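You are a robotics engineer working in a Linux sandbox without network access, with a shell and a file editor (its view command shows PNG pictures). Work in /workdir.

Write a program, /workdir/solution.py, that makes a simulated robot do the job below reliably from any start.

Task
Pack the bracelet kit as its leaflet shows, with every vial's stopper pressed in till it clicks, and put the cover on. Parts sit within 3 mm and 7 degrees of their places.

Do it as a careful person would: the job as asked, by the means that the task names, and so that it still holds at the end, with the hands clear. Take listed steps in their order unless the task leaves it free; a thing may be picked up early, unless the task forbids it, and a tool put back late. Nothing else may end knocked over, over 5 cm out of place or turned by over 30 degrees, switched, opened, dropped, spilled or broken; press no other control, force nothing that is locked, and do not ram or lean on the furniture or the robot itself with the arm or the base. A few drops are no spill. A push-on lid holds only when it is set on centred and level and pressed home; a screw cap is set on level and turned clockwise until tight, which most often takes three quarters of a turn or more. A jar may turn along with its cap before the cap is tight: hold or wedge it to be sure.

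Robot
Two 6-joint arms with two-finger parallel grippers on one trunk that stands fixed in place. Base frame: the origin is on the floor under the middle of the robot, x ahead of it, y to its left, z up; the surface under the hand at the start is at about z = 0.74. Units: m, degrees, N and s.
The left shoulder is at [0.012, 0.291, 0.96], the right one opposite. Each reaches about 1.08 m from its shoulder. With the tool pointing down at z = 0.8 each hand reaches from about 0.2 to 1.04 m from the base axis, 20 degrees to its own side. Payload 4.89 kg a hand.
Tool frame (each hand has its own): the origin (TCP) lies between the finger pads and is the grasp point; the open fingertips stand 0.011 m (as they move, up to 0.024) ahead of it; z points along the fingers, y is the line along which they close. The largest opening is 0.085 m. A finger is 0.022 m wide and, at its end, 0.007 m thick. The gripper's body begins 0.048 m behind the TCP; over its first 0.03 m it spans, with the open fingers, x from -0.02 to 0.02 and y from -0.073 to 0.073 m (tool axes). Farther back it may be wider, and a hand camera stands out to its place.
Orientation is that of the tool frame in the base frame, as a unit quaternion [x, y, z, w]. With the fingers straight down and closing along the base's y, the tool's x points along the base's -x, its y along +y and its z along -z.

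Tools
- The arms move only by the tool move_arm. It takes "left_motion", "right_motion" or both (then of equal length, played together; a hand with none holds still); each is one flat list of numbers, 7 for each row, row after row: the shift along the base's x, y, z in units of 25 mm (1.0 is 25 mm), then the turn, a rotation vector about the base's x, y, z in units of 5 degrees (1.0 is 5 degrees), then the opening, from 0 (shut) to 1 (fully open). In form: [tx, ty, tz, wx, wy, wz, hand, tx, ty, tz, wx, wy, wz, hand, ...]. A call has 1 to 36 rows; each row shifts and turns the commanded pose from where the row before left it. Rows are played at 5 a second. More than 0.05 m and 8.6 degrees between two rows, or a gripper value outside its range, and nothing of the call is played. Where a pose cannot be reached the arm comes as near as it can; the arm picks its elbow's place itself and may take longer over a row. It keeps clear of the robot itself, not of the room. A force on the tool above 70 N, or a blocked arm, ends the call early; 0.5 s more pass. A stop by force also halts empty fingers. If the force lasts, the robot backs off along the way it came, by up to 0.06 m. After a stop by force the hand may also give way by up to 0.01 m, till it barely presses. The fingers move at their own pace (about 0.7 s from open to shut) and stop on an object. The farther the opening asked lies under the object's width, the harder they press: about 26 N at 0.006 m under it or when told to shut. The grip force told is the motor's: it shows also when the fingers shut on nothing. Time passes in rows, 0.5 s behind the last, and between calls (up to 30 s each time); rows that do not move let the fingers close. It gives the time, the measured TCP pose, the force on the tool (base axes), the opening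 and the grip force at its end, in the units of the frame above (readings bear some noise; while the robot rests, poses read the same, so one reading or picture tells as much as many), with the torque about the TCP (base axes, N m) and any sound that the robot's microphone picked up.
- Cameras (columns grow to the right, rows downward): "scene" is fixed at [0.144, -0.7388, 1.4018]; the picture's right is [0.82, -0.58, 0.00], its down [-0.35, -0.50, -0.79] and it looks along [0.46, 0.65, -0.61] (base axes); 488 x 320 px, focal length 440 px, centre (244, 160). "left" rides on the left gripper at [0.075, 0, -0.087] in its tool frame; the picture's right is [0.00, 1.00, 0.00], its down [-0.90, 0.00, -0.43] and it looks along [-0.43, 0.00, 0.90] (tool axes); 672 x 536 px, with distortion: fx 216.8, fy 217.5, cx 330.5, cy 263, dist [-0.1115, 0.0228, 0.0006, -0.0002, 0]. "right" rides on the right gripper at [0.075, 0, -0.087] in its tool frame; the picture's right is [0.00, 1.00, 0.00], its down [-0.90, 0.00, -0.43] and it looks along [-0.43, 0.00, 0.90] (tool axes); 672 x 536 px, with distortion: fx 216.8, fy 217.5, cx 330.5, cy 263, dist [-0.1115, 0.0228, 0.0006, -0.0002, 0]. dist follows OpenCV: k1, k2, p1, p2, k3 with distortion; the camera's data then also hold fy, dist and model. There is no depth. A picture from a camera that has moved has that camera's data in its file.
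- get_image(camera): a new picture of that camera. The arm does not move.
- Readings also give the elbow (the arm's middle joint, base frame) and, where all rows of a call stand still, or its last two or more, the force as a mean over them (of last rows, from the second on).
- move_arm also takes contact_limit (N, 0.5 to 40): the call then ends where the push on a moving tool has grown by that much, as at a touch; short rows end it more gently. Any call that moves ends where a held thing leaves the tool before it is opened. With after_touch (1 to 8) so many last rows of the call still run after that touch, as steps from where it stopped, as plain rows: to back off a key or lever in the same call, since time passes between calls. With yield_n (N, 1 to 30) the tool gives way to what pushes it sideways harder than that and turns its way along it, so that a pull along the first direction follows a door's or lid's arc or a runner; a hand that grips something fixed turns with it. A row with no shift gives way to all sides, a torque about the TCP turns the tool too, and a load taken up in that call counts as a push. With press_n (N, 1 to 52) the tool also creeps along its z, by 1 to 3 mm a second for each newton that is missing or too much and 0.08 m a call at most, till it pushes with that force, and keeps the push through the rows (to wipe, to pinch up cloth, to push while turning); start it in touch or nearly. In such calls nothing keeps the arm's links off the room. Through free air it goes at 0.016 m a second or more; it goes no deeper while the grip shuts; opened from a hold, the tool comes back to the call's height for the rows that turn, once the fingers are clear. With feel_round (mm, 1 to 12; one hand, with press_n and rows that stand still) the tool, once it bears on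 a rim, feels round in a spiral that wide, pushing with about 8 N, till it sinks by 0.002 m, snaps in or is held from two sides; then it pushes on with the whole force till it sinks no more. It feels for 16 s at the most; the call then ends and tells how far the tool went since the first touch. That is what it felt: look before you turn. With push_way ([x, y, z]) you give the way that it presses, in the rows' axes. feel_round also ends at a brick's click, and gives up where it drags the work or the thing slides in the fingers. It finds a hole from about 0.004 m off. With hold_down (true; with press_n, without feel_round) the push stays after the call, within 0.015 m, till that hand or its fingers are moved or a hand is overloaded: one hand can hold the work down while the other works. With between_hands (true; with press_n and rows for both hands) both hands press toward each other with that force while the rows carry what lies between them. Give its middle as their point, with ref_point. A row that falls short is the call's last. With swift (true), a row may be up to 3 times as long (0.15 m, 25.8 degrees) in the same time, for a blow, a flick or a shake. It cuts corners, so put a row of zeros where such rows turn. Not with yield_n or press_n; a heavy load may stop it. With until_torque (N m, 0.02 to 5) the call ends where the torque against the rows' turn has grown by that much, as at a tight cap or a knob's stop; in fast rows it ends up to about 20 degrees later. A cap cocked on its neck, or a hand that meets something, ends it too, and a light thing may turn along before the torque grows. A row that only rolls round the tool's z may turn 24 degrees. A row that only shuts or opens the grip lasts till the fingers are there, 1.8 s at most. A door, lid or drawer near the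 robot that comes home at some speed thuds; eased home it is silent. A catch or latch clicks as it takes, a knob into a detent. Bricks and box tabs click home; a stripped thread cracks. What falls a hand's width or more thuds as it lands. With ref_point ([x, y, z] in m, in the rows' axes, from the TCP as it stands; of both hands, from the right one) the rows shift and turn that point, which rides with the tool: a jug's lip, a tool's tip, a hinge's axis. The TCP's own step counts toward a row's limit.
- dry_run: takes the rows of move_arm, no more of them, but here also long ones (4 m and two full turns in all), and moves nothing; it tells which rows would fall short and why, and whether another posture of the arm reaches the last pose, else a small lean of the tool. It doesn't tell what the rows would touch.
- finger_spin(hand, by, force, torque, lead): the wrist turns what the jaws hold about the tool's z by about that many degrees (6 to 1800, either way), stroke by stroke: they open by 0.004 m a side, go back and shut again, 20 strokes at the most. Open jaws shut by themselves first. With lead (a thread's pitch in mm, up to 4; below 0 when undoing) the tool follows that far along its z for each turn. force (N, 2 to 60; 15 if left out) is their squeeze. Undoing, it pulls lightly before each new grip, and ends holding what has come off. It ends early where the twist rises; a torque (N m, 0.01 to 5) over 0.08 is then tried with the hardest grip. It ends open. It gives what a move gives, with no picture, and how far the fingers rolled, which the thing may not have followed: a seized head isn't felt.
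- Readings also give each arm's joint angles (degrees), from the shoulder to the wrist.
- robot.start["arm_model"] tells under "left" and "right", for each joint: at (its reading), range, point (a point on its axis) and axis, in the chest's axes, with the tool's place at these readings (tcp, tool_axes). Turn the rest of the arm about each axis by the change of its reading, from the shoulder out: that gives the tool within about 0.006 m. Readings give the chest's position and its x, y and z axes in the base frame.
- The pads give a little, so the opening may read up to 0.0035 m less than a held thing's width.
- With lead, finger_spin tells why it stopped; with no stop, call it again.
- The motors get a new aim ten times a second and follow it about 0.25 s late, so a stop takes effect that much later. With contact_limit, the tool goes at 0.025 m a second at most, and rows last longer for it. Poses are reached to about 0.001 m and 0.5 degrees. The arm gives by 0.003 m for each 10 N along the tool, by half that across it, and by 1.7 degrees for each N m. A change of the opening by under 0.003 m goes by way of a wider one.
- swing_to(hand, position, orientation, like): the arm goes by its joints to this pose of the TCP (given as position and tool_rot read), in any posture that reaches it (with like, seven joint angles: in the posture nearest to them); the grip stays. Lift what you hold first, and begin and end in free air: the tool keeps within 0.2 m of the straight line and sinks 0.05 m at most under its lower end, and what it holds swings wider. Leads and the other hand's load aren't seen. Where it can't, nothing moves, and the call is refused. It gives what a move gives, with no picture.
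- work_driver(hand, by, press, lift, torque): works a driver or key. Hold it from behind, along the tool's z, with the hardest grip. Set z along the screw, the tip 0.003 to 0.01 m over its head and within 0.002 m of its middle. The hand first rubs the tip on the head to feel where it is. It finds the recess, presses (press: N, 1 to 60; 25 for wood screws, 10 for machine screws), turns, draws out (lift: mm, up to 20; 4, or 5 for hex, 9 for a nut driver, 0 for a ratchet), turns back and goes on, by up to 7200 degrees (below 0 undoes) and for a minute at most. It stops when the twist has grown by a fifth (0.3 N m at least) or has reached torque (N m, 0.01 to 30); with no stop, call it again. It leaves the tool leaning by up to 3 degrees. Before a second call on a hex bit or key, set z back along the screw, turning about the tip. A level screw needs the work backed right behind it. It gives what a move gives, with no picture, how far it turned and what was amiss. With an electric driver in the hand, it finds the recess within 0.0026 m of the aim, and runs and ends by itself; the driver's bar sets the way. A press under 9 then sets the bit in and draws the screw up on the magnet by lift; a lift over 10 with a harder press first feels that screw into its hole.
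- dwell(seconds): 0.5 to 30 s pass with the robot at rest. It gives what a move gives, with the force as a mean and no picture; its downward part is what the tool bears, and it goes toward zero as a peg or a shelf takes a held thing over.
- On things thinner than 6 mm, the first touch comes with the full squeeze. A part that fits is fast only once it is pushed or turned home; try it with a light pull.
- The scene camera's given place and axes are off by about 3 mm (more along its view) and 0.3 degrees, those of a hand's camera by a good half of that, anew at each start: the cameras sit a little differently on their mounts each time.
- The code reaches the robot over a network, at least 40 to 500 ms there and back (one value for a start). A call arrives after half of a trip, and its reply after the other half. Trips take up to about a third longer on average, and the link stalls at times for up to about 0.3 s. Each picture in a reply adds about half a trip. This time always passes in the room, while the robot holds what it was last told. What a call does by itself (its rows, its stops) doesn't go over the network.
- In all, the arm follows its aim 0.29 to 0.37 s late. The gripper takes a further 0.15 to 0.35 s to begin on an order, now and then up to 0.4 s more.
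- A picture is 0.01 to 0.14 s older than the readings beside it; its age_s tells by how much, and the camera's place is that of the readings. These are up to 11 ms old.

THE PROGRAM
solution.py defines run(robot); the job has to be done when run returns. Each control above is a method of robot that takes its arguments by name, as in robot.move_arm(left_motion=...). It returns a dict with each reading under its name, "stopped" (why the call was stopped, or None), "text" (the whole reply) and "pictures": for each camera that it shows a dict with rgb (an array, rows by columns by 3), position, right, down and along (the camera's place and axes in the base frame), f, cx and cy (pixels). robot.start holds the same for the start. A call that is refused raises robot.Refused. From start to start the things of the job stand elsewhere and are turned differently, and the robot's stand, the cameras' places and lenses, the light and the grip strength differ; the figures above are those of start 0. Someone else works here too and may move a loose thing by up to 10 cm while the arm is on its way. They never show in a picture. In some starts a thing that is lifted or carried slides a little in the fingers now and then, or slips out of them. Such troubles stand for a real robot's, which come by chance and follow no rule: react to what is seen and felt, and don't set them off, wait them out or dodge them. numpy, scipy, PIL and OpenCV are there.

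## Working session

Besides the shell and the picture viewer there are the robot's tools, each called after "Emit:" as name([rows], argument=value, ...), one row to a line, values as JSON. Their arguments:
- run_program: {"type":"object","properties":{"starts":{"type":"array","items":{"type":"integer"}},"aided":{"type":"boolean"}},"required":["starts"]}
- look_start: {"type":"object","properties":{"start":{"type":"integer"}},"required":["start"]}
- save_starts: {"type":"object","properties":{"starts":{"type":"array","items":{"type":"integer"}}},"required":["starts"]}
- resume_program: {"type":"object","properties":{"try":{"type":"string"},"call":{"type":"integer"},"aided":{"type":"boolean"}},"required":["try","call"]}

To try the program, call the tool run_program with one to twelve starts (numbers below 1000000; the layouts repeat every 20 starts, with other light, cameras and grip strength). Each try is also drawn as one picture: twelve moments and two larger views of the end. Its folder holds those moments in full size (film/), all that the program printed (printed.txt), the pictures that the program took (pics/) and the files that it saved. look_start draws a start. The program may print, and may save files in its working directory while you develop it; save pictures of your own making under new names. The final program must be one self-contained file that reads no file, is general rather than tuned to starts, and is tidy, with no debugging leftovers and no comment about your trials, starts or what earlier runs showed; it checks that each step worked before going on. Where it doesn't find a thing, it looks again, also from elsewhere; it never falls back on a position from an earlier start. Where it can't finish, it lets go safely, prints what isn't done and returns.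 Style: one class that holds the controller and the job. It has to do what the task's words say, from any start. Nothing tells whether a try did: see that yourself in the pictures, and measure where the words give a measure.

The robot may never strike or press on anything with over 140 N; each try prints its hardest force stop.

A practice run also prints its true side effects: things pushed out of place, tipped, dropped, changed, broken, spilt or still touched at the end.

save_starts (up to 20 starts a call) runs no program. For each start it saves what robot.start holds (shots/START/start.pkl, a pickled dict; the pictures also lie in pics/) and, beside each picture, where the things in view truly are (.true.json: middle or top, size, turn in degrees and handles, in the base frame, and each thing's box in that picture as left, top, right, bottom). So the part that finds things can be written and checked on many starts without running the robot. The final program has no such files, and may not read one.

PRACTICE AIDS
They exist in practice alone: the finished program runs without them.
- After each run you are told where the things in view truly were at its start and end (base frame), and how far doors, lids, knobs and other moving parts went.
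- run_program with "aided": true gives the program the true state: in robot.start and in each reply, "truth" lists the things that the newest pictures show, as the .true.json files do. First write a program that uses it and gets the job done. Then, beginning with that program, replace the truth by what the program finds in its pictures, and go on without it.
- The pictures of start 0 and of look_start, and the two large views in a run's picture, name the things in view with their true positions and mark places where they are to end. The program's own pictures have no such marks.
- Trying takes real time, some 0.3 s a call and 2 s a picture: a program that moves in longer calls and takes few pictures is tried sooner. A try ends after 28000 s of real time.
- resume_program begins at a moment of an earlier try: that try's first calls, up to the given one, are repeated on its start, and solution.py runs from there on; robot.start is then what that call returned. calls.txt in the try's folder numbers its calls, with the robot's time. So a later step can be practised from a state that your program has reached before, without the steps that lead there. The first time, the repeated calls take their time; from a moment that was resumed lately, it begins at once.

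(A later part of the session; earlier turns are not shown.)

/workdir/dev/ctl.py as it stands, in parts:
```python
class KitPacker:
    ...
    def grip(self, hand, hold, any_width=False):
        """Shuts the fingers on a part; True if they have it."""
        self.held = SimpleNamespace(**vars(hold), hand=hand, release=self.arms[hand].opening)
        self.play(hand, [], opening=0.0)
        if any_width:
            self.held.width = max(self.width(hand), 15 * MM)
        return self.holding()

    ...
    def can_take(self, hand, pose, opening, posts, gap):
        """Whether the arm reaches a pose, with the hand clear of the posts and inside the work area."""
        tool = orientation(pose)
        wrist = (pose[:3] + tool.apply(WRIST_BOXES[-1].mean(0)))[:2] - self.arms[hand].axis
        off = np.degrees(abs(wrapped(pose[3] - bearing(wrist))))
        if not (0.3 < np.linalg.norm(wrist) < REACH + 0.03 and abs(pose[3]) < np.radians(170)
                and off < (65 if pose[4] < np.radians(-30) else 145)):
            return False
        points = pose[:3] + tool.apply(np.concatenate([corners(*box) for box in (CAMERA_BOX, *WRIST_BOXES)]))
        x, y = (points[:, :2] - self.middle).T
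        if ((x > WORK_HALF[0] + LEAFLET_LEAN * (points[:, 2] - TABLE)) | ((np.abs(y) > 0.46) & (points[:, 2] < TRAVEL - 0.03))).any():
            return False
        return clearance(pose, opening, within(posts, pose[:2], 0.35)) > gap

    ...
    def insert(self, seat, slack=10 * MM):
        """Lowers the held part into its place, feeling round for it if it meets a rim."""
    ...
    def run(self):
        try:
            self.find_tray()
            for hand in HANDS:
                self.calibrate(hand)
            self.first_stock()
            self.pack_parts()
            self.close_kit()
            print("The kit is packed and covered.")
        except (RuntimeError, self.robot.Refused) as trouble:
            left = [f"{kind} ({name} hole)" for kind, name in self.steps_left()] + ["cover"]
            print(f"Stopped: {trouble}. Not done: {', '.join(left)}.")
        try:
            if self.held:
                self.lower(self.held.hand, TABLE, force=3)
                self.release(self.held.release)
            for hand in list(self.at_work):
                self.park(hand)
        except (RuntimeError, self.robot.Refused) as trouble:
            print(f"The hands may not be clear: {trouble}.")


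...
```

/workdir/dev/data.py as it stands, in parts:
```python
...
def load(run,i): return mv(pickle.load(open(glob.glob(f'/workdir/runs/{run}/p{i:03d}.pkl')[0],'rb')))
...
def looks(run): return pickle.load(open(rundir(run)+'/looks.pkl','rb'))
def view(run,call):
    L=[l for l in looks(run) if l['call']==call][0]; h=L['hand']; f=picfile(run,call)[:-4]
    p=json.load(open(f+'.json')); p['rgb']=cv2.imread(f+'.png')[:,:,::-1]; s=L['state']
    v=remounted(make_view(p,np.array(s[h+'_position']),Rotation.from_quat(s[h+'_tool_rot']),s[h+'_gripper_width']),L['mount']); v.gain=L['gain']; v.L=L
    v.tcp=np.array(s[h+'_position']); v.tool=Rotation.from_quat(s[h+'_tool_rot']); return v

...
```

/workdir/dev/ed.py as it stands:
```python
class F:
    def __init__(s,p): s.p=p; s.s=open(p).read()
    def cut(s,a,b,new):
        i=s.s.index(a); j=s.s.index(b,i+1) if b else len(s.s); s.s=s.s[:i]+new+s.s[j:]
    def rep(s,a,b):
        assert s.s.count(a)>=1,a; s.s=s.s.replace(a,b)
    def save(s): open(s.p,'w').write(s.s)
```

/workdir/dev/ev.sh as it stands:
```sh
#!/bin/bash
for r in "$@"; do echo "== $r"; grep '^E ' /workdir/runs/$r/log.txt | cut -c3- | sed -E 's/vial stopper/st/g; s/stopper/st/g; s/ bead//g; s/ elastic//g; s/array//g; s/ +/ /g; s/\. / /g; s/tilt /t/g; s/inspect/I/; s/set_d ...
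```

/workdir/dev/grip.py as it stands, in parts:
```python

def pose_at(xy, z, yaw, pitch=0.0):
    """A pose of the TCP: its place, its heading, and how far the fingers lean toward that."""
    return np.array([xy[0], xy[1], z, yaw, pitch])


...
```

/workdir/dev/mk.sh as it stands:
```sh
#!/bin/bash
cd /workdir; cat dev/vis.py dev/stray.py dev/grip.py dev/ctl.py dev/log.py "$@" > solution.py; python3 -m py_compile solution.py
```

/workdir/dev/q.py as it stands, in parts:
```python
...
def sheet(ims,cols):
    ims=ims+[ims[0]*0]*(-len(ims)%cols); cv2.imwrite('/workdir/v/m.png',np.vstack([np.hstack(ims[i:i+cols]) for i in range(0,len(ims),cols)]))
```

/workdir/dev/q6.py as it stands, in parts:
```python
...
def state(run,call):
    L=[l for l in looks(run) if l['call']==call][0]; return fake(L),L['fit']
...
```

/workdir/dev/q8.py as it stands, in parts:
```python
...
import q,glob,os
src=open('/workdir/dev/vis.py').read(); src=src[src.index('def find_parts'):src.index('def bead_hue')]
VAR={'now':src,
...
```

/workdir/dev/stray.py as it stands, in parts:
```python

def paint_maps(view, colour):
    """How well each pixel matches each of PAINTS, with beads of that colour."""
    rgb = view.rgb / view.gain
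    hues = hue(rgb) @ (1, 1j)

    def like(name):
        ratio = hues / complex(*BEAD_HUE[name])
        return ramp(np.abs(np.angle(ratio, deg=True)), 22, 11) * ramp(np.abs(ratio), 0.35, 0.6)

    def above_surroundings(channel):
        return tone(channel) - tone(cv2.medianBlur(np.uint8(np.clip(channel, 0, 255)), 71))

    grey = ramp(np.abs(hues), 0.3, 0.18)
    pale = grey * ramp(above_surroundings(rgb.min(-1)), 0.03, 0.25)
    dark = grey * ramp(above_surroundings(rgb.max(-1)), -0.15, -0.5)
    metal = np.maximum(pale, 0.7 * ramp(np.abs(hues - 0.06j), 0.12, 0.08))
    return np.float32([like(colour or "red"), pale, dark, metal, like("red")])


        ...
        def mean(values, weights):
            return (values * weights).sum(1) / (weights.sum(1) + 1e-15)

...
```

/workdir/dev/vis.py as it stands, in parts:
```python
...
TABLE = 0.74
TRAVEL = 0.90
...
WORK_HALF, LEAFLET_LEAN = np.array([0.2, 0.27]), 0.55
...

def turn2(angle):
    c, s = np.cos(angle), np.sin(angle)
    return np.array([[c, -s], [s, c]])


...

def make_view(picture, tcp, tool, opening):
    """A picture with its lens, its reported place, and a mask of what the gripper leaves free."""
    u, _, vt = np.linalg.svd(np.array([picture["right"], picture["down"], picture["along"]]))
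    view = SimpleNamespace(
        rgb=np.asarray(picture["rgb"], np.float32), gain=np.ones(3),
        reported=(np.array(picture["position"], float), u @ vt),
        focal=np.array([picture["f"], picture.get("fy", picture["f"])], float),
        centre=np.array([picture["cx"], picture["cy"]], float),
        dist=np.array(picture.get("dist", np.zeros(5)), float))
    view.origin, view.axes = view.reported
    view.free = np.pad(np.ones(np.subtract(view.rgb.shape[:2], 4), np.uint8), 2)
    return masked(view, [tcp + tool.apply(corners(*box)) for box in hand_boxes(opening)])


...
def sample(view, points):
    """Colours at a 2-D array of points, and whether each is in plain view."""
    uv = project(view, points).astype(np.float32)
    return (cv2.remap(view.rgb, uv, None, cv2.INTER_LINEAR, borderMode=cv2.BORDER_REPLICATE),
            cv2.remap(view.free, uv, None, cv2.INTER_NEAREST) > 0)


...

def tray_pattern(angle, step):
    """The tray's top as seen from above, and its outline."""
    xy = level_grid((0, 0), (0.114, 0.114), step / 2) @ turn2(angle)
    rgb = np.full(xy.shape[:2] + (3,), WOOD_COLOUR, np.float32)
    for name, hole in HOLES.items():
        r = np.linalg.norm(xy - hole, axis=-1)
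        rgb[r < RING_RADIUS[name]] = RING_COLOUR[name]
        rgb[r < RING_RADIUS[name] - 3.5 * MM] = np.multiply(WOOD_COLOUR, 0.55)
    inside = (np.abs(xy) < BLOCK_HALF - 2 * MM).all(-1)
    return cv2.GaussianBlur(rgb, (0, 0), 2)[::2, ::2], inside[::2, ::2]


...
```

Emit:
run_program(starts=[105,106,107,108,109,110,111,112])

```text
start 105: the program ran to its end; ended at 868 s after 350 calls; force stops 0; side effects: none; picture: runs/030_start105/film.png
truly, at the start (base frame, m): kit tray middle [0.53, -0.006, 0.75], turned -92.0 degrees; red bead vial middle [0.537, -0.299, 0.763], turned 146.0 degrees; orange bead vial middle [0.628, 0.158, 0.763], turned 154.0 degrees; yellow bead vial middle [0.606, -0.273, 0.763], turned 40.0 degrees; green bead vial middle [0.712, 0.216, 0.763], turned -85.0 degrees; teal bead vial middle [0.485, 0.18, 0.763], turned 62.0 degrees; blue bead vial middle [0.44, 0.132, 0.763], turned -97.0 degrees; purple bead vial middle [0.45, 0.067, 0.763], turned 168.0 degrees; pink bead vial middle [0.414, -0.158, 0.763], turned -172.0 degrees; black elastic reel middle [0.564, -0.224, 0.755], turned 0.0 degrees; white elastic reel middle [0.403, -0.018, 0.755], turned -163.0 degrees; clasp tin middle [0.69, 0.147, 0.748], turned 159.0 degrees; kit cover middle [0.67, -0.049, 0.783], turned -93.0 degrees; vial stopper middle [0.389, 0.224, 0.748], turned 107.0 degrees; vial stopper middle [0.354, -0.002, 0.748], turned -163.0 degrees; vial stopper middle [0.507, -0.17, 0.748], turned 127.0 degrees
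truly, at the end (base frame, m): kit tray middle [0.53, -0.008, 0.75], turned -94.0 degrees; red bead vial middle [0.557, 0.075, 0.768], turned 145.0 degrees; orange bead vial middle [0.554, 0.037, 0.768], turned -156.0 degrees; yellow bead vial middle [0.551, 0.0, 0.768], turned 90.0 degrees; teal bead vial middle [0.515, 0.078, 0.768], turned 62.0 degrees; blue bead vial middle [0.513, 0.041, 0.768], turned -52.0 degrees; purple bead vial middle [0.511, 0.003, 0.768], turned -147.0 degrees; pink bead vial middle [0.507, -0.035, 0.768], turned -127.0 degrees; black elastic reel middle [0.546, -0.081, 0.76], turned -45.0 degrees; white elastic reel middle [0.504, -0.078, 0.76], turned -111.0 degrees; clasp tin middle [0.547, -0.082, 0.783], turned -156.0 degrees; kit cover middle [0.53, -0.008, 0.787], turned -94.0 degrees; vial stopper middle [0.557, 0.075, 0.793], turned 106.0 degrees; vial stopper middle [0.515, 0.078, 0.793], turned -119.0 degrees; vial stopper middle [0.551, 0.0, 0.793], turned 177.0 degrees; vial stopper middle [0.554, 0.037, 0.793], turned 137.0 degrees
The kit is packed and covered.

start 106: the program ran to its end; ended at 919 s after 349 calls; force stops 0; side effects: none; picture: runs/030_start106/film.png
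truly, at the start (base frame, m): kit tray middle [0.625, -0.06, 0.75], turned -90.0 degrees; red bead vial middle [0.708, -0.037, 0.763], turned 92.0 degrees; orange bead vial middle [0.806, 0.107, 0.763], turned -122.0 degrees; yellow bead vial middle [0.582, -0.387, 0.763], turned 60.0 degrees; green bead vial middle [0.531, 0.007, 0.763], turned -77.0 degrees; teal bead vial middle [0.536, -0.054, 0.763], turned -68.0 degrees; blue bead vial middle [0.449, -0.142, 0.763], turned 74.0 degrees; purple bead vial middle [0.572, 0.174, 0.763], turned -109.0 degrees; pink bead vial middle [0.499, -0.302, 0.763], turned 169.0 degrees; black elastic reel middle [0.557, -0.281, 0.755], turned 78.0 degrees; white elastic reel middle [0.468, 0.005, 0.755], turned -166.0 degrees; clasp tin middle [0.451, 0.162, 0.748], turned -100.0 degrees; kit cover middle [0.785, -0.071, 0.783], turned -90.0 degrees; vial stopper middle [0.49, -0.085, 0.748], turned -47.0 degrees; vial stopper middle [0.502, 0.103, 0.748], turned 42.0 degrees; vial stopper middle [0.739, 0.197, 0.748], turned -14.0 degrees
truly, at the end (base frame, m): kit tray middle [0.627, -0.062, 0.75], turned -90.0 degrees; red bead vial middle [0.65, 0.023, 0.768], turned 92.0 degrees; orange bead vial middle [0.649, -0.015, 0.768], turned -177.0 degrees; yellow bead vial middle [0.649, -0.053, 0.768], turned 5.0 degrees; green bead vial middle [0.649, -0.092, 0.768], turned -22.0 degrees; teal bead vial middle [0.607, 0.023, 0.768], turned -68.0 degrees; blue bead vial middle [0.607, -0.015, 0.768], turned 24.0 degrees; purple bead vial middle [0.607, -0.053, 0.768], turned -160.0 degrees; pink bead vial middle [0.607, -0.091, 0.768], turned 119.0 degrees; black elastic reel middle [0.648, -0.135, 0.76], turned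 33.0 degrees; white elastic reel middle [0.607, -0.134, 0.76], turned -117.0 degrees; clasp tin middle [0.648, -0.134, 0.783], turned -146.0 degrees; kit cover middle [0.628, -0.063, 0.787], turned -91.0 degrees; vial stopper middle [0.649, -0.053, 0.793], turned -102.0 degrees; vial stopper middle [0.607, 0.023, 0.793], turned 39.0 degrees; vial stopper middle [0.65, 0.023, 0.793], turned -13.0 degrees
The kit is packed and covered.

start 107: the program ran to its end; ended at 1278 s after 498 calls; force stops 0; side effects: none; picture: runs/030_start107/film.png
truly, at the start (base frame, m): kit tray middle [0.527, -0.037, 0.75], turned -92.0 degrees; red bead vial middle [0.43, -0.234, 0.763], turned 143.0 degrees; orange bead vial middle [0.455, 0.17, 0.763], turned 26.0 degrees; yellow bead vial middle [0.569, -0.184, 0.763], turned 0.0 degrees; green bead vial middle [0.608, 0.107, 0.763], turned -106.0 degrees; teal bead vial middle [0.416, -0.009, 0.763], turned 174.0 degrees; blue bead vial middle [0.411, -0.363, 0.763], turned 31.0 degrees; purple bead vial middle [0.671, 0.132, 0.763], turned -88.0 degrees; pink bead vial middle [0.479, -0.275, 0.763], turned 128.0 degrees; black elastic reel middle [0.363, -0.13, 0.755], turned 43.0 degrees; white elastic reel middle [0.429, -0.132, 0.755], turned -148.0 degrees; clasp tin middle [0.399, 0.118, 0.748], turned 43.0 degrees; kit cover middle [0.666, -0.087, 0.783], turned 91.0 degrees; vial stopper middle [0.436, 0.046, 0.748], turned 57.0 degrees; vial stopper middle [0.366, 0.199, 0.748], turned -161.0 degrees; vial stopper middle [0.442, 0.221, 0.748], turned -175.0 degrees
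truly, at the end (base frame, m): kit tray middle [0.528, -0.032, 0.75], turned -92.0 degrees; red bead vial middle [0.553, 0.053, 0.768], turned 143.0 degrees; orange bead vial middle [0.551, 0.015, 0.768], turned -29.0 degrees; yellow bead vial middle [0.55, -0.023, 0.768], turned -56.0 degrees; green bead vial middle [0.548, -0.061, 0.768], turned -51.0 degrees; teal bead vial middle [0.511, 0.054, 0.768], turned 173.0 degrees; blue bead vial middle [0.51, 0.016, 0.768], turned -18.0 degrees; purple bead vial middle [0.508, -0.021, 0.768], turned -138.0 degrees; pink bead vial middle [0.507, -0.059, 0.768], turned 76.0 degrees; black elastic reel middle [0.546, -0.104, 0.76], turned -14.0 degrees; white elastic reel middle [0.505, -0.103, 0.76], turned -98.0 degrees; clasp tin middle [0.547, -0.105, 0.783], turned 88.0 degrees; kit cover middle [0.528, -0.032, 0.787], turned 88.0 degrees; vial stopper middle [0.548, -0.061, 0.793], turned 21.0 degrees; vial stopper middle [0.51, 0.016, 0.793], turned -18.0 degrees; vial stopper middle [0.553, 0.053, 0.793], turned -125.0 degrees
The kit is packed and covered.

start 108: the program ran to its end; ended at 806 s after 312 calls; force stops 0; side effects: none; picture: runs/030_start108/film.png
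truly, at the start (base frame, m): kit tray middle [0.499, -0.042, 0.75], turned 74.0 degrees; red bead vial middle [0.466, -0.188, 0.763], turned -90.0 degrees; orange bead vial middle [0.61, 0.289, 0.763], turned 92.0 degrees; yellow bead vial middle [0.484, -0.268, 0.763], turned -144.0 degrees; green bead vial middle [0.375, 0.21, 0.763], turned -22.0 degrees; teal bead vial middle [0.697, 0.204, 0.763], turned -11.0 degrees; blue bead vial middle [0.666, -0.122, 0.763], turned 164.0 degrees; purple bead vial middle [0.446, 0.133, 0.763], turned 8.0 degrees; pink bead vial middle [0.388, -0.17, 0.763], turned 137.0 degrees; black elastic reel middle [0.365, 0.029, 0.755], turned 151.0 degrees; white elastic reel middle [0.679, 0.283, 0.755], turned -55.0 degrees; clasp tin middle [0.46, 0.277, 0.748], turned 99.0 degrees; kit cover middle [0.642, 0.033, 0.783], turned -90.0 degrees; vial stopper middle [0.552, 0.273, 0.748], turned -131.0 degrees; vial stopper middle [0.551, 0.156, 0.748], turned -122.0 degrees; vial stopper middle [0.433, 0.183, 0.748], turned 86.0 degrees
truly, at the end (base frame, m): kit tray middle [0.501, -0.047, 0.75], turned 73.0 degrees; red bead vial middle [0.456, -0.121, 0.768], turned -92.0 degrees; orange bead vial middle [0.467, -0.087, 0.768], turned 131.0 degrees; yellow bead vial middle [0.478, -0.05, 0.768], turned -106.0 degrees; teal bead vial middle [0.496, -0.135, 0.768], turned -12.0 degrees; blue bead vial middle [0.507, -0.099, 0.768], turned 98.0 degrees; purple bead vial middle [0.518, -0.062, 0.768], turned -55.0 degrees; pink bead vial middle [0.529, -0.026, 0.768], turned 72.0 degrees; black elastic reel middle [0.502, 0.027, 0.76], turned 91.0 degrees; white elastic reel middle [0.542, 0.015, 0.76], turned -20.0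 degrees; clasp tin middle [0.502, 0.027, 0.783], turned 129.0 degrees; kit cover middle [0.502, -0.047, 0.787], turned -107.0 degrees; vial stopper middle [0.529, -0.026, 0.793], turned 165.0 degrees; vial stopper middle [0.478, -0.05, 0.793], turned -82.0 degrees; vial stopper middle [0.49, -0.014, 0.793], turned 126.0 degrees; vial stopper middle [0.518, -0.062, 0.793], turned 52.0 degrees
The kit is packed and covered.

start 109: the program ran to its end; ended at 906 s after 365 calls; force stops 0; side effects: none; picture: runs/030_start109/film.png
truly, at the start (base frame, m): kit tray middle [0.525, 0.14, 0.75], turned -90.0 degrees; red bead vial middle [0.66, -0.179, 0.763], turned -67.0 degrees; orange bead vial middle [0.444, 0.302, 0.763], turned -166.0 degrees; yellow bead vial middle [0.573, -0.024, 0.763], turned 179.0 degrees; green bead vial middle [0.524, 0.378, 0.763], turned 39.0 degrees; teal bead vial middle [0.446, 0.176, 0.763], turned 99.0 degrees; blue bead vial middle [0.624, 0.323, 0.763], turned 40.0 degrees; purple bead vial middle [0.368, 0.358, 0.763], turned 23.0 degrees; pink bead vial middle [0.377, -0.158, 0.763], turned 144.0 degrees; black elastic reel middle [0.395, -0.005, 0.755], turned 126.0 degrees; white elastic reel middle [0.432, 0.411, 0.755], turned 15.0 degrees; clasp tin middle [0.637, 0.397, 0.748], turned 91.0 degrees; kit cover middle [0.665, 0.155, 0.783], turned -100.0 degrees; vial stopper middle [0.473, 0.346, 0.748], turned 117.0 degrees; vial stopper middle [0.678, 0.303, 0.748], turned 144.0 degrees; vial stopper middle [0.7, 0.409, 0.748], turned 179.0 degrees
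truly, at the end (base frame, m): kit tray middle [0.53, 0.144, 0.75], turned -91.0 degrees; kit cover middle [0.531, 0.145, 0.787], turned -91.0 degrees; dark stopper stand middle [0.55, -0.458, 0.766], turned -90.0 degrees; round blue stone middle [0.525, 0.532, 0.746], turned -90.0 degrees; round red stone middle [0.525, 0.588, 0.746], turned -90.0 degrees; oval teal stone middle [0.59, 0.532, 0.746], turned -20.0 degrees; square orange stone middle [0.59, 0.588, 0.746], turned -125.0 degrees; bottle stopper middle [0.665, -0.406, 0.807], turned -90.0 degrees; stopper knob middle [0.448, -0.311, 0.757], turned 90.0 degrees; pale stock block middle [0.665, -0.458, 0.766], turned -90.0 degrees; stopper knob middle [0.503, -0.311, 0.757], turned 90.0 degrees; oval purple stone middle [0.655, 0.588, 0.746], turned -50.0 degrees; bead board middle [0.53, -0.283, 0.747], turned -90.0 degrees; gold disc bead middle [0.613, -0.311, 0.754], turned -90.0 degrees; gold disc bead middle [0.448, -0.255, 0.754], turned -90.0 degrees; white ball bead middle [0.503, -0.255, 0.756], turned -90.0 degrees
The kit is packed and covered.

start 110: the program ran to its end; ended at 944 s after 392 calls; force stops 0; side effects: none; picture: runs/030_start110/film.png
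truly, at the start (base frame, m): kit tray middle [0.527, 0.088, 0.75], turned -86.0 degrees; red bead vial middle [0.575, -0.118, 0.763], turned -122.0 degrees; orange bead vial middle [0.634, 0.227, 0.763], turned 13.0 degrees; yellow bead vial middle [0.694, -0.161, 0.763], turned 44.0 degrees; green bead vial middle [0.455, 0.254, 0.763], turned -63.0 degrees; teal bead vial middle [0.419, 0.146, 0.763], turned 115.0 degrees; blue bead vial middle [0.622, -0.131, 0.763], turned -151.0 degrees; purple bead vial middle [0.438, 0.344, 0.763], turned 160.0 degrees; pink bead vial middle [0.419, -0.187, 0.763], turned 11.0 degrees; black elastic reel middle [0.418, 0.202, 0.755], turned 123.0 degrees; white elastic reel middle [0.685, 0.296, 0.755], turned -167.0 degrees; clasp tin middle [0.397, 0.294, 0.748], turned -117.0 degrees; kit cover middle [0.665, 0.073, 0.783], turned -95.0 degrees; vial stopper middle [0.535, 0.263, 0.748], turned -43.0 degrees; vial stopper middle [0.345, 0.163, 0.748], turned -177.0 degrees; vial stopper middle [0.487, 0.305, 0.748], turned -96.0 degrees
truly, at the end (base frame, m): kit tray middle [0.529, 0.084, 0.75], turned -87.0 degrees; kit cover middle [0.529, 0.084, 0.787], turned -87.0 degrees; dark stopper stand middle [0.55, -0.508, 0.766], turned -90.0 degrees; round red stone middle [0.525, 0.538, 0.746], turned -90.0 degrees; round blue stone middle [0.525, 0.482, 0.746], turned -90.0 degrees; stopper knob middle [0.447, -0.361, 0.757], turned 90.0 degrees; square orange stone middle [0.59, 0.538, 0.746], turned -125.0 degrees; stopper knob middle [0.502, -0.361, 0.757], turned 90.0 degrees; bottle stopper middle [0.665, -0.508, 0.807], turned -90.0 degrees; oval teal stone middle [0.59, 0.482, 0.746], turned -20.0 degrees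; bottle stopper middle [0.665, -0.456, 0.807], turned -90.0 degrees; pale stock block middle [0.665, -0.508, 0.766], turned -90.0 degrees; gold disc bead middle [0.447, -0.305, 0.754], turned -90.0 degrees; bead board middle [0.53, -0.333, 0.747], turned -90.0 degrees; white ball bead middle [0.502, -0.305, 0.756], turned -90.0 degrees; oval purple stone middle [0.655, 0.538, 0.746], turned -50.0 degrees
The kit is packed and covered.

start 111: the program ran to its end; ended at 767 s after 314 calls; force stops 0; side effects: none; picture: runs/030_start111/film.png
truly, at the start (base frame, m): kit tray middle [0.525, -0.036, 0.75], turned -89.0 degrees; red bead vial middle [0.388, -0.102, 0.763], turned 135.0 degrees; orange bead vial middle [0.416, 0.058, 0.763], turned -42.0 degrees; yellow bead vial middle [0.454, -0.379, 0.763], turned -79.0 degrees; green bead vial middle [0.492, 0.152, 0.763], turned 105.0 degrees; teal bead vial middle [0.542, 0.213, 0.763], turned -20.0 degrees; blue bead vial middle [0.426, -0.268, 0.763], turned -84.0 degrees; purple bead vial middle [0.569, 0.141, 0.763], turned 134.0 degrees; pink bead vial middle [0.671, -0.229, 0.763], turned 30.0 degrees; black elastic reel middle [0.619, -0.223, 0.755], turned 104.0 degrees; white elastic reel middle [0.688, 0.094, 0.755], turned 44.0 degrees; clasp tin middle [0.618, 0.167, 0.748], turned -8.0 degrees; kit cover middle [0.694, -0.063, 0.783], turned -86.0 degrees; vial stopper middle [0.429, 0.169, 0.748], turned 77.0 degrees; vial stopper middle [0.327, -0.124, 0.748], turned -164.0 degrees; vial stopper middle [0.421, -0.207, 0.748], turned 159.0 degrees
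truly, at the end (base frame, m): kit tray middle [0.527, -0.033, 0.75], turned -88.0 degrees; red bead vial middle [0.545, 0.053, 0.768], turned 129.0 degrees; orange bead vial middle [0.546, 0.015, 0.768], turned 14.0 degrees; yellow bead vial middle [0.548, -0.023, 0.768], turned -133.0 degrees; teal bead vial middle [0.502, 0.051, 0.768], turned -19.0 degrees; blue bead vial middle [0.504, 0.012, 0.768], turned -31.0 degrees; purple bead vial middle [0.506, -0.025, 0.768], turned -176.0 degrees; pink bead vial middle [0.507, -0.063, 0.768], turned 83.0 degrees; black elastic reel middle [0.551, -0.104, 0.76], turned 65.0 degrees; white elastic reel middle [0.509, -0.106, 0.76], turned 21.0 degrees; clasp tin middle [0.551, -0.104, 0.783], turned -53.0 degrees; kit cover middle [0.527, -0.034, 0.787], turned -88.0 degrees; vial stopper middle [0.504, 0.012, 0.793], turned 128.0 degrees; vial stopper middle [0.545, 0.053, 0.793], turned -164.0 degrees; vial stopper middle [0.548, -0.023, 0.793], turned 106.0 degrees; vial stopper middle [0.506, -0.025, 0.793], turned 152.0 degrees
The kit is packed and covered.

start 112: the program ran to its end; ended at 977 s after 356 calls; force stops 0; side effects: none; picture: runs/030_start112/film.png
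truly, at the start (base frame, m): kit tray middle [0.584, -0.051, 0.75], turned -96.0 degrees; red bead vial middle [0.476, -0.054, 0.763], turned -34.0 degrees; orange bead vial middle [0.551, 0.179, 0.763], turned 60.0 degrees; yellow bead vial middle [0.649, -0.288, 0.763], turned 114.0 degrees; green bead vial middle [0.484, -0.195, 0.763], turned -113.0 degrees; teal bead vial middle [0.416, 0.136, 0.763], turned -175.0 degrees; blue bead vial middle [0.431, -0.207, 0.763], turned 109.0 degrees; purple bead vial middle [0.612, 0.148, 0.763], turned 165.0 degrees; pink bead vial middle [0.497, 0.134, 0.763], turned 173.0 degrees; black elastic reel middle [0.427, -0.088, 0.755], turned -80.0 degrees; white elastic reel middle [0.744, 0.105, 0.755], turned -44.0 degrees; clasp tin middle [0.465, 0.018, 0.748], turned -141.0 degrees; kit cover middle [0.741, -0.094, 0.783], turned -93.0 degrees; vial stopper middle [0.486, 0.22, 0.748], turned 171.0 degrees; vial stopper middle [0.549, 0.128, 0.748], turned -56.0 degrees; vial stopper middle [0.396, 0.055, 0.748], turned -31.0 degrees
truly, at the end (base frame, m): kit tray middle [0.591, -0.058, 0.75], turned -98.0 degrees; red bead vial middle [0.624, 0.024, 0.768], turned -35.0 degrees; orange bead vial middle [0.618, -0.014, 0.768], turned 108.0 degrees; yellow bead vial middle [0.613, -0.052, 0.768], turned 162.0 degrees; green bead vial middle [0.608, -0.09, 0.768], turned -65.0 degrees; teal bead vial middle [0.581, 0.029, 0.768], turned -176.0 degrees; blue bead vial middle [0.576, -0.009, 0.768], turned 52.0 degrees; purple bead vial middle [0.571, -0.046, 0.768], turned 108.0 degrees; black elastic reel middle [0.602, -0.133, 0.76], turned -129.0 degrees; white elastic reel middle [0.56, -0.127, 0.76],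 turned 0.0 degrees; clasp tin middle [0.601, -0.133, 0.783], turned -100.0 degrees; kit cover middle [0.591, -0.059, 0.787], turned -98.0 degrees; vial stopper middle [0.581, 0.029, 0.793], turned 168.0 degrees; vial stopper middle [0.624, 0.024, 0.793], turned 12.0 degrees; vial stopper middle [0.571, -0.046, 0.793], turned -88.0 degrees; vial stopper middle [0.618, -0.014, 0.793], turned -52.0 degrees
The kit is packed and covered.
```

```bash
cd /workdir; W=150 dev/ev.sh 030_start{105,106,107,108,109,110,111,112} | grep -v "^survey #35\|^$" | sed 's/TRUE None//'; for s in 105 106 107 108 109 110 111 112; do echo -n "$s snaps: $(grep -c 'heard.*snap' runs/030_start$s/log.txt) "; done
```

```text
== 030_start105
FAIL #256 pick right white 403 -19 755.0 t0/0 s0.88
survey #273 3 new [' white 388 -111 755.0 t0/0 s0.90'] ODD 
I #285  white 388 -111 755.4 t0/-180 s0.53 
end feels 1 calls 350 pics 113 t 868.0 cpu 30
== 030_start106
FAIL #184 pick right st 502 102 748.5 t0/0 s0.73
survey #201 9 new [' st 549 129 748.5 t0/0 s0.73'] ODD 
I #212  st 549 130 748.4 t0/-180 s0.44 
end feels 2 calls 349 pics 113 t 918.7 cpu 29
== 030_start107
STOP #177 stopped in row 11 left hand: the held thing left the tool; the commanded pose is now the measured 
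FAIL #177 go 
FAIL #179 place orange
survey #199 9 new [] ODD 
FS st  st 474 70 751.0 t176/39 s0.31 st 534 -18 813.6 t11/151 s0.05 st 554 -48 814.4 t10/-105 s0.04 st 556 -2 813.6 t8/-52 s0.04
I #211  st 474 70 751.0 t165/-2 s0.40  | T [-2. 14] 'w' 0.0219 | D 420 40 748.5 t180/-46
I #231  st 419 41 747.9 t180/0 s0.35  | T [ 0. 28] 'w' 0.0215 | D 420 40 751.0 t90/73
I #252  st 423 35 750.7 t68/63 s0.31  | T [-117. 14] 'w' 0.0221 | D 420 40 748.5 t0/98
I #273  st 417 31 748.2 t0/0 s0.55 
STOP #335 stopped in row 9 left hand: the held thing left the tool; the commanded pose is now the measured o
FAIL #335 go 
FAIL #337 place blue
I #369  st 375 181 751.1 t88/-60 s0.27  | T [90. 28] 'w' 0.0239 | D 375 190 748.5 t0/-40
I #390  st 380 193 748.3 t0/-0 s0.47 
end feels 9 calls 498 pics 144 t 1277.5 cpu 54
== 030_start108
end feels 2 calls 312 pics 98 t 805.5 cpu 21
== 030_start109
STOP #43 stopped in row 10 right hand: the held thing left the tool; the commanded pose is now the measured
FAIL #43 go 
FAIL #45 place red
survey #62 18 new [] ODD 
FS vial  vial 645 -192 750.0 t90/177 s0.39 vial 634 378 764.5 t177/-15 s0.05 vial 636 418 757.6 t73/92 s0.01 vial 380 -141 761.4 t123/-97
I #74 red vial 645 -191 750.0 t90/176 s0.46  | T [-4. 28] 'w' 0.0216 | D 495 -112 763.0 t0/-124
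I #95 red vial 496 -111 762.8 t0/0 s0.20 
end feels 2 calls 365 pics 117 t 906.0 cpu 39
== 030_start110
STOP #197 stopped in row 19 left hand: the held thing left the tool; the commanded pose is now the measured 
FAIL #197 go 
FAIL #199 place green
survey #217 7 new [] ODD 
FS st  st 516 -96 748.1 t180/0 s0.37 st 496 117 813.1 t17/-137 s0.05 st 535 50 818.3 t135/24 s0.05 st 495 82 814.2 t6/-37 s0.04
I #228  st 517 -96 747.9 t180/0 s0.38  | T [-0. 28] 'w' 0.0217 | D 480 -125 751.0 t90/-55
I #249  st 483 -122 750.8 t87/-48 s0.31  | T [132. 28] 'w' 0.0219 | D 495 -140 748.5 t0/88
I #269  st 495 -138 747.9 t0/0 s0.55 
end feels 3 calls 392 pics 121 t 943.9 cpu 43
== 030_start111
end feels 2 calls 314 pics 98 t 767.3 cpu 20
== 030_start112
FAIL #193 pick right st 517 -279 748.5 t0/0 s0.73
survey #210 8 new [' st 470 -220 748.5 t0/0 s0.70'] ODD 
I #222  st 470 -220 747.5 t0/0 s0.55 
end feels 2 calls 356 pics 113 t 976.6 cpu 30
105 snaps: 8 106 snaps: 8 107 snaps: 8 108 snaps: 8 109 snaps: 8 110 snaps: 8 111 snaps: 8 112 snaps: 8 
```

```bash
cd /workdir; ls dev | tr '\n' ' '; echo; ls shots/8 shots/8/pics; python3 - <<'E'
import json,glob
for s in (0,8,13):
    for f in glob.glob(f'shots/{s}/pics/*scene*.true.json'):
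        T=json.load(open(f)); T=T['things'] if isinstance(T,dict) else T
        print(s,[t for t in T if 'leaflet' in t['name']][:1])
E
cat dev/data.py | head -40
```

```text
__pycache__ ba.py base.py cols.pkl covdrop.py covx.py ctl.py ctl_v1.py ctl_v2.py data.py drop.py e1.py e2.py e3.py e4.py e5.py e6.py ed.py ev.sh flip.py from.py fumble.py g1.py geo.py grip.py leaf.py log.py loop.py m.py mk.sh mont.py mounts.pkl q.py q1.py q10.py q11.py q12.py q13.py q2.py q3.py q4.py q5.py q6.py q7.py q8.py q9.py resume.py s1.py s2.py s3.py s4.py s5.py skip.py stray.py t1.py t10.py t11.py t12.py t13.py t2.py t3.py t4.py t5.py t6.py t7.py t8.py t9.py vis.py vis_v1.py xb.py 
shots/8:
pics
start.pkl

shots/8/pics:
000_left.json
000_left.png
000_left.true.json
000_right.json
000_right.png
000_right.true.json
000_scene.json
000_scene.png
000_scene.true.json
0 []
8 []
13 []
import sys; sys.path.insert(0,'/workdir/dev')
from vis import *
import pickle,glob,time,json
np.set_printoptions(precision=3,suppress=True,linewidth=170)
def mv(p):
    h=p['cam']; s=p['state']
    v=make_view(p,np.array(s[h+'_position']),Rotation.from_quat(s[h+'_tool_rot']),s[h+'_gripper_width']); v.truth=p.get('truth'); return v
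def load(run,i): return mv(pickle.load(open(glob.glob(f'/workdir/runs/{run}/p{i:03d}.pkl')[0],'rb')))
def startviews(s):
    d=pickle.load(open(f'/workdir/shots/{s}/start.pkl','rb'))
    return [mv({**d['pictures'][h],'cam':h,'state':d}) for h in('left','right')]
def truth(s): return json.load(open(f'/workdir/shots/{s}/pics/000_scene.true.json'))['things']
def rundir(run): return f'/workdir/runs/{run}'
def looks(run): return pickle.load(open(rundir(run)+'/looks.pkl','rb'))
def view(run,call):
    L=[l for l in looks(run) if l['call']==call][0]; h=L['hand']; f=picfile(run,call)[:-4]
    p=json.load(open(f+'.json')); p['rgb']=cv2.imread(f+'.png')[:,:,::-1]; s=L['state']
    v=remounted(make_view(p,np.array(s[h+'_position']),Rotation.from_quat(s[h+'_tool_rot']),s[h+'_gripper_width']),L['mount']); v.gain=L['gain']; v.L=L
    v.tcp=np.array(s[h+'_position']); v.tool=Rotation.from_quat(s[h+'_tool_rot']); return v

def picfile(run,call):
    C=[l['call'] for l in looks(run) if l['call']]
    F=sorted([f for f in glob.glob(rundir(run)+'/pics/*.png') if '/000_' not in f],key=lambda f:int(f.split('/')[-1].split('_')[0]))
    return F[int(np.argmin(np.abs(np.array(C)-call)))]
```

```bash
cd /workdir/dev; cat > leaf2.py <<'E'
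from q import *
import os
runs={}
for d in sorted(glob.glob('/workdir/runs/0[123][0-9]_start*')):
    R=os.path.basename(d); n=int(R.split('start')[1])%20
    if os.path.exists(d+'/looks.pkl') and R>'013' and R[:3] not in ('022','024'): runs[n]=R
ims=[]
for n in range(8,20):
    R=runs[n]; LL=[l for l in looks(R) if l['who']=='survey'][:8]
    mid=LL[0].get('middle'); mid=LL[0]['tray'][:2] if mid is None else mid
    row=[]
    for L in (LL[3],LL[7]):
        v=view(R,L['call'])
        h=np.linspace(0.30,0.0,190); y=mid[1]+np.linspace(0.27,-0.27,340)
        P=np.stack(np.broadcast_arrays((mid[0]+0.25+0.57*h*0.87)[:,None],y[None],(0.74+h*0.87)[:,None]),-1)
        rgb,seen=sample(v,P); row.append((rgb,seen))
    im=np.where(row[0][1][...,None],row[0][0],row[1][0]) if row[0][1].sum()>row[1][1].sum() else np.where(row[1][1][...,None],row[1][0],row[0][0])
    im=np.uint8(np.clip(im,0,255))[:,:,::-1].copy(); cv2.putText(im,str(n),(3,14),0,0.5,(0,0,255),2); ims.append(im)
sheet(ims,4)
E
python3 leaf2.py; cat leaf.py | head -20
```

```text
_c = Dev.calibrate
def _cal(s, hand):
    _c(s, hand)
    if hand == s.hand_for(s.tray[:2]):
        s.travel(hand, pose_at(s.tray[:2] + (0.06, 0), 0.93, 0, 0.7)); v = s.look(hand); cv2.imwrite('leaflet.png', np.uint8(v.rgb[:, :, ::-1])); s.go(hand, pose_at(s.tray[:2], 0.95, 0))
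Dev.calibrate = _cal
```

View /workdir/v/m.png

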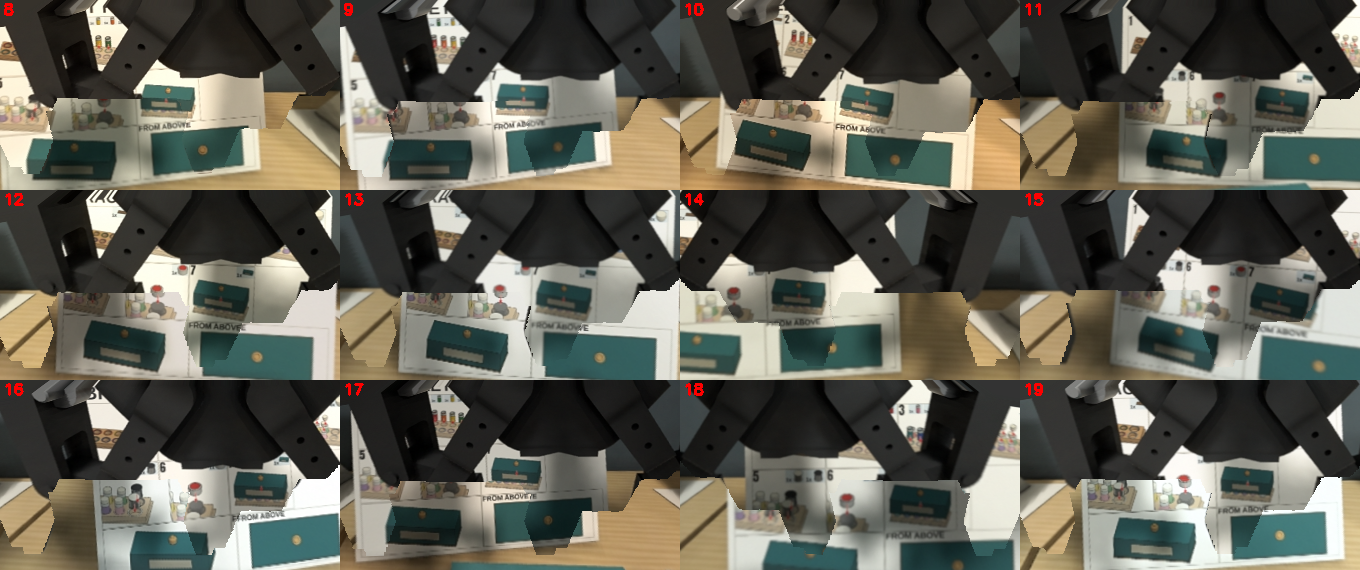

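```bash
cd /workdir/dev; cat > leaf2.py <<'E'
from q import *
import os
runs={}
for d in sorted(glob.glob('/workdir/runs/0[123][0-9]_start*')):
    R=os.path.basename(d); n=int(R.split('start')[1])%20
    if os.path.exists(d+'/looks.pkl') and R>'013' and R[:3] not in ('022','024'): runs[n]=R
ims=[]
for n in range(8,20):
    R=runs[n]; A=looks(R); mid=[l for l in A if l['who']=='survey'][0]['tray'][:2]
    h=np.linspace(0.33,0.06,220); y=mid[1]+np.linspace(0.25,-0.17,340)
    P=np.stack(np.broadcast_arrays((mid[0]+0.25+0.57*h*0.87)[:,None],y[None],(0.74+h*0.87)[:,None]),-1)
    best=None
    for L in [l for l in A if l['call'] and l['who'] in('calibrate','pick','place')][:50]:
        v=view(R,L['call']); rgb,seen=sample(v,P); k=seen[70:].mean()
        if best is None or k>best[0]: best=(k,rgb)
    im=np.uint8(np.clip(best[1],0,255))[:,:,::-1].copy(); cv2.putText(im,str(n),(3,14),0,0.5,(0,0,255),2); ims.append(im)
sheet(ims,4)
E
python3 leaf2.py
```

```text
(no output)
```

View /workdir/v/m.png

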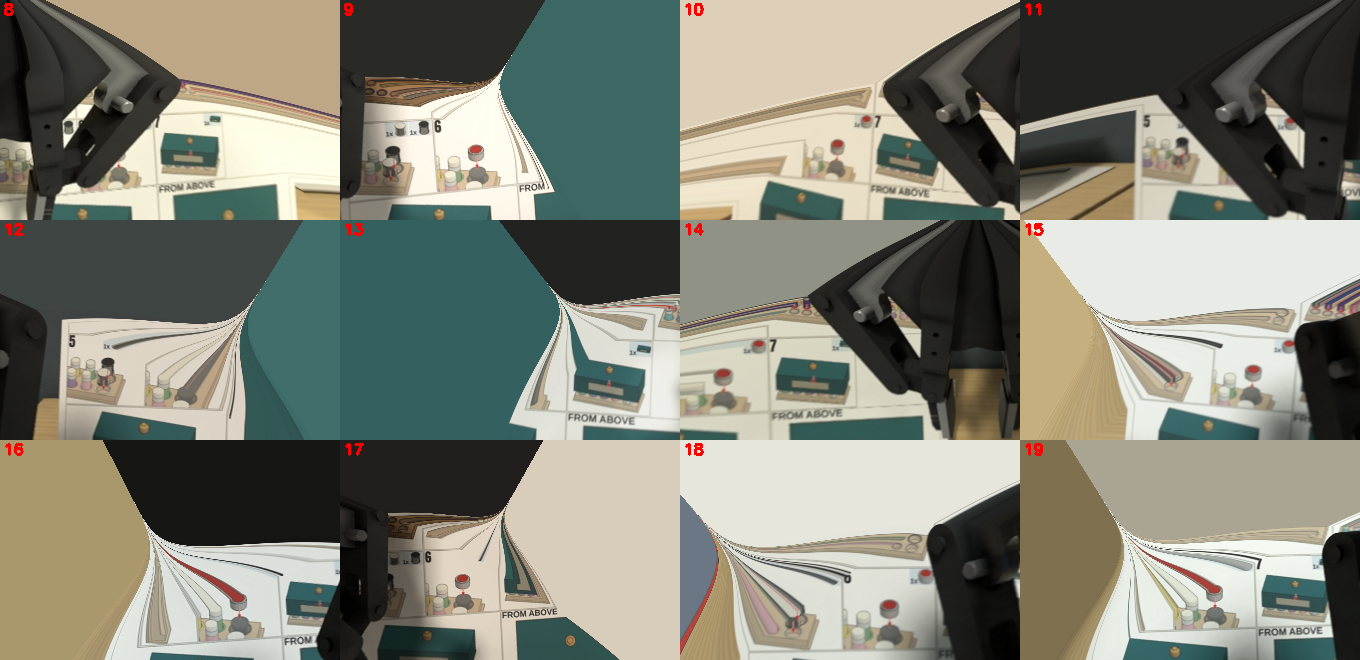

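```bash
cd /workdir; python3 - <<'E'
import sys; sys.path.insert(0,'dev')
from ed import F
f=F('dev/ctl.py')
f.rep('''        if ((x > WORK_HALF[0] + LEAFLET_LEAN * (points[:, 2] - TABLE)) | ((np.abs(y) > 0.46) & (points[:, 2] < TRAVEL - 0.03))).any():
            return False
''','''        at_leaflet = x > WORK_HALF[0] + LEAFLET_LEAN * (points[:, 2] - TABLE)
        low_outside = (np.abs(y) > 0.46) & (points[:, 2] < TRAVEL - 0.03)
        if (at_leaflet | low_outside).any():
            return False
''')
f.rep('''        except (RuntimeError, self.robot.Refused) as trouble:
            left =''','''        except Exception as trouble:  # Whatever went wrong, the hands still let go and move clear.
            left =''')
f.save()
f=F('dev/vis.py')
f.s='''"""Packs the bracelet kit as its leaflet shows, and puts the cover on.

The functions measure things in pictures and work out room for the hand; they keep no state.
KitPacker drives the robot and does the job. Lengths are in metres and angles in radians.
"""
'''+f.s
f.rep('''def paint_maps''','''def paint_maps''') if 0 else None
f.rep('''def turn2(angle):''','''# Geometry


def turn2(angle):''')
f.rep('''def make_view(''','''# Cameras


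def make_view(''')
f.rep('''def tray_pattern(''','''# Finding the tray, the standing parts and the cover


def tray_pattern(''')
f.save()
f=F('dev/stray.py'); f.rep('def paint_maps(','# Finding things that have fallen\n\n\ndef paint_maps('); f.save()
f=F('dev/grip.py'); f.rep('def pose_at(','# Poses of the hand, room for it, and grasps\n\n\ndef pose_at('); f.save()
E
cat > dev/final.sh <<'E'
#!/bin/bash
cd /workdir; cat dev/vis.py dev/stray.py dev/grip.py dev/ctl.py > solution.py; python3 -m py_compile solution.py
E
chmod +x dev/final.sh; dev/final.sh; python3 - <<'E'
import ast,re,builtins
s=open('/workdir/solution.py').read(); t=ast.parse(s)
defs=[n.name for n in ast.walk(t) if isinstance(n,(ast.FunctionDef,ast.ClassDef))]
for n in t.body:
    if isinstance(n,ast.Assign): defs+=[x.id for tg in n.targets for x in ast.walk(tg) if isinstance(x,ast.Name)]
    if isinstance(n,(ast.Import,ast.ImportFrom)): defs+=[a.asname or a.name for a in n.names]
print('unused',[d for d in defs if len(re.findall(r'\b'+d+r'\b',s))<2])
stored={n.id for n in ast.walk(t) if isinstance(n,ast.Name) and isinstance(n.ctx,ast.Store)}|{a.arg for n in ast.walk(t) if isinstance(n,ast.arguments) for a in n.args+n.kwonlyargs+[x for x in (n.vararg,n.kwarg) if x]}|set(defs)|set(dir(builtins))|{'trouble'}
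print('undefined',{n.id for n in ast.walk(t) if isinstance(n,ast.Name) and isinstance(n.ctx,ast.Load)}-stored)
for fn in [n for n in ast.walk(t) if isinstance(n,ast.FunctionDef)]:
    st={n.id for n in ast.walk(fn) if isinstance(n,ast.Name) and isinstance(n.ctx,ast.Store)}|{a.arg for a in fn.args.args}
    ld={n.id for n in ast.walk(fn) if isinstance(n,ast.Name) and isinstance(n.ctx,ast.Load)}
    if st-ld-{'_','self'}: print(fn.name,st-ld-{'_','self'})
print(len(s.splitlines()),max(map(len,s.splitlines())), 'open(' in s, s.count('print('))
E
grep -n "#" solution.py | cut -c1-130
```

```text
unused ['__init__']
undefined set()
1697 120 False 3
20:# The tray, in its own frame: x runs toward the reel holes, y toward the leaflet's back row.
58:# The round parts: radius, height, the radius of what marks their top, how much of them sinks
59:# into the part below, and how far down from the top the fingers take them.
64:# Each kind's profile from the middle of its foot to the middle of its top: the radius and the
65:# height (mm) of each corner, and the paint of the stretch that leads to it.
74:# How well a profile must fit the pictures for the part to count as found.
77:# The leaflet's steps before the cover: which kind of part goes to which hole.
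82:# Geometry
148:# Cameras
248:# Finding the tray, the standing parts and the cover
343:    # The black reel's glossy top may look darker or paler than what is round it.
555:# Finding things that have fallen
780:# Poses of the hand, room for it, and grasps
928:    # Moving and sensing
1067:    # What stands where
1164:    # Finding things
1253:                    # With one end hidden, the foot of the other end may pass for its top edge.
1286:    # Parts that have fallen
1379:        self.play(held.hand, [None] * 8)  # The fingers fence the part in until it has stopped rolling.
1382:    # Picking and placing
1541:    # The cover
1610:                # The fingers centre the knob between them; the picture tells the rest.
1672:    # The job
1683:        except Exception as trouble:  # Whatever went wrong, the hands still let go and move clear.
```

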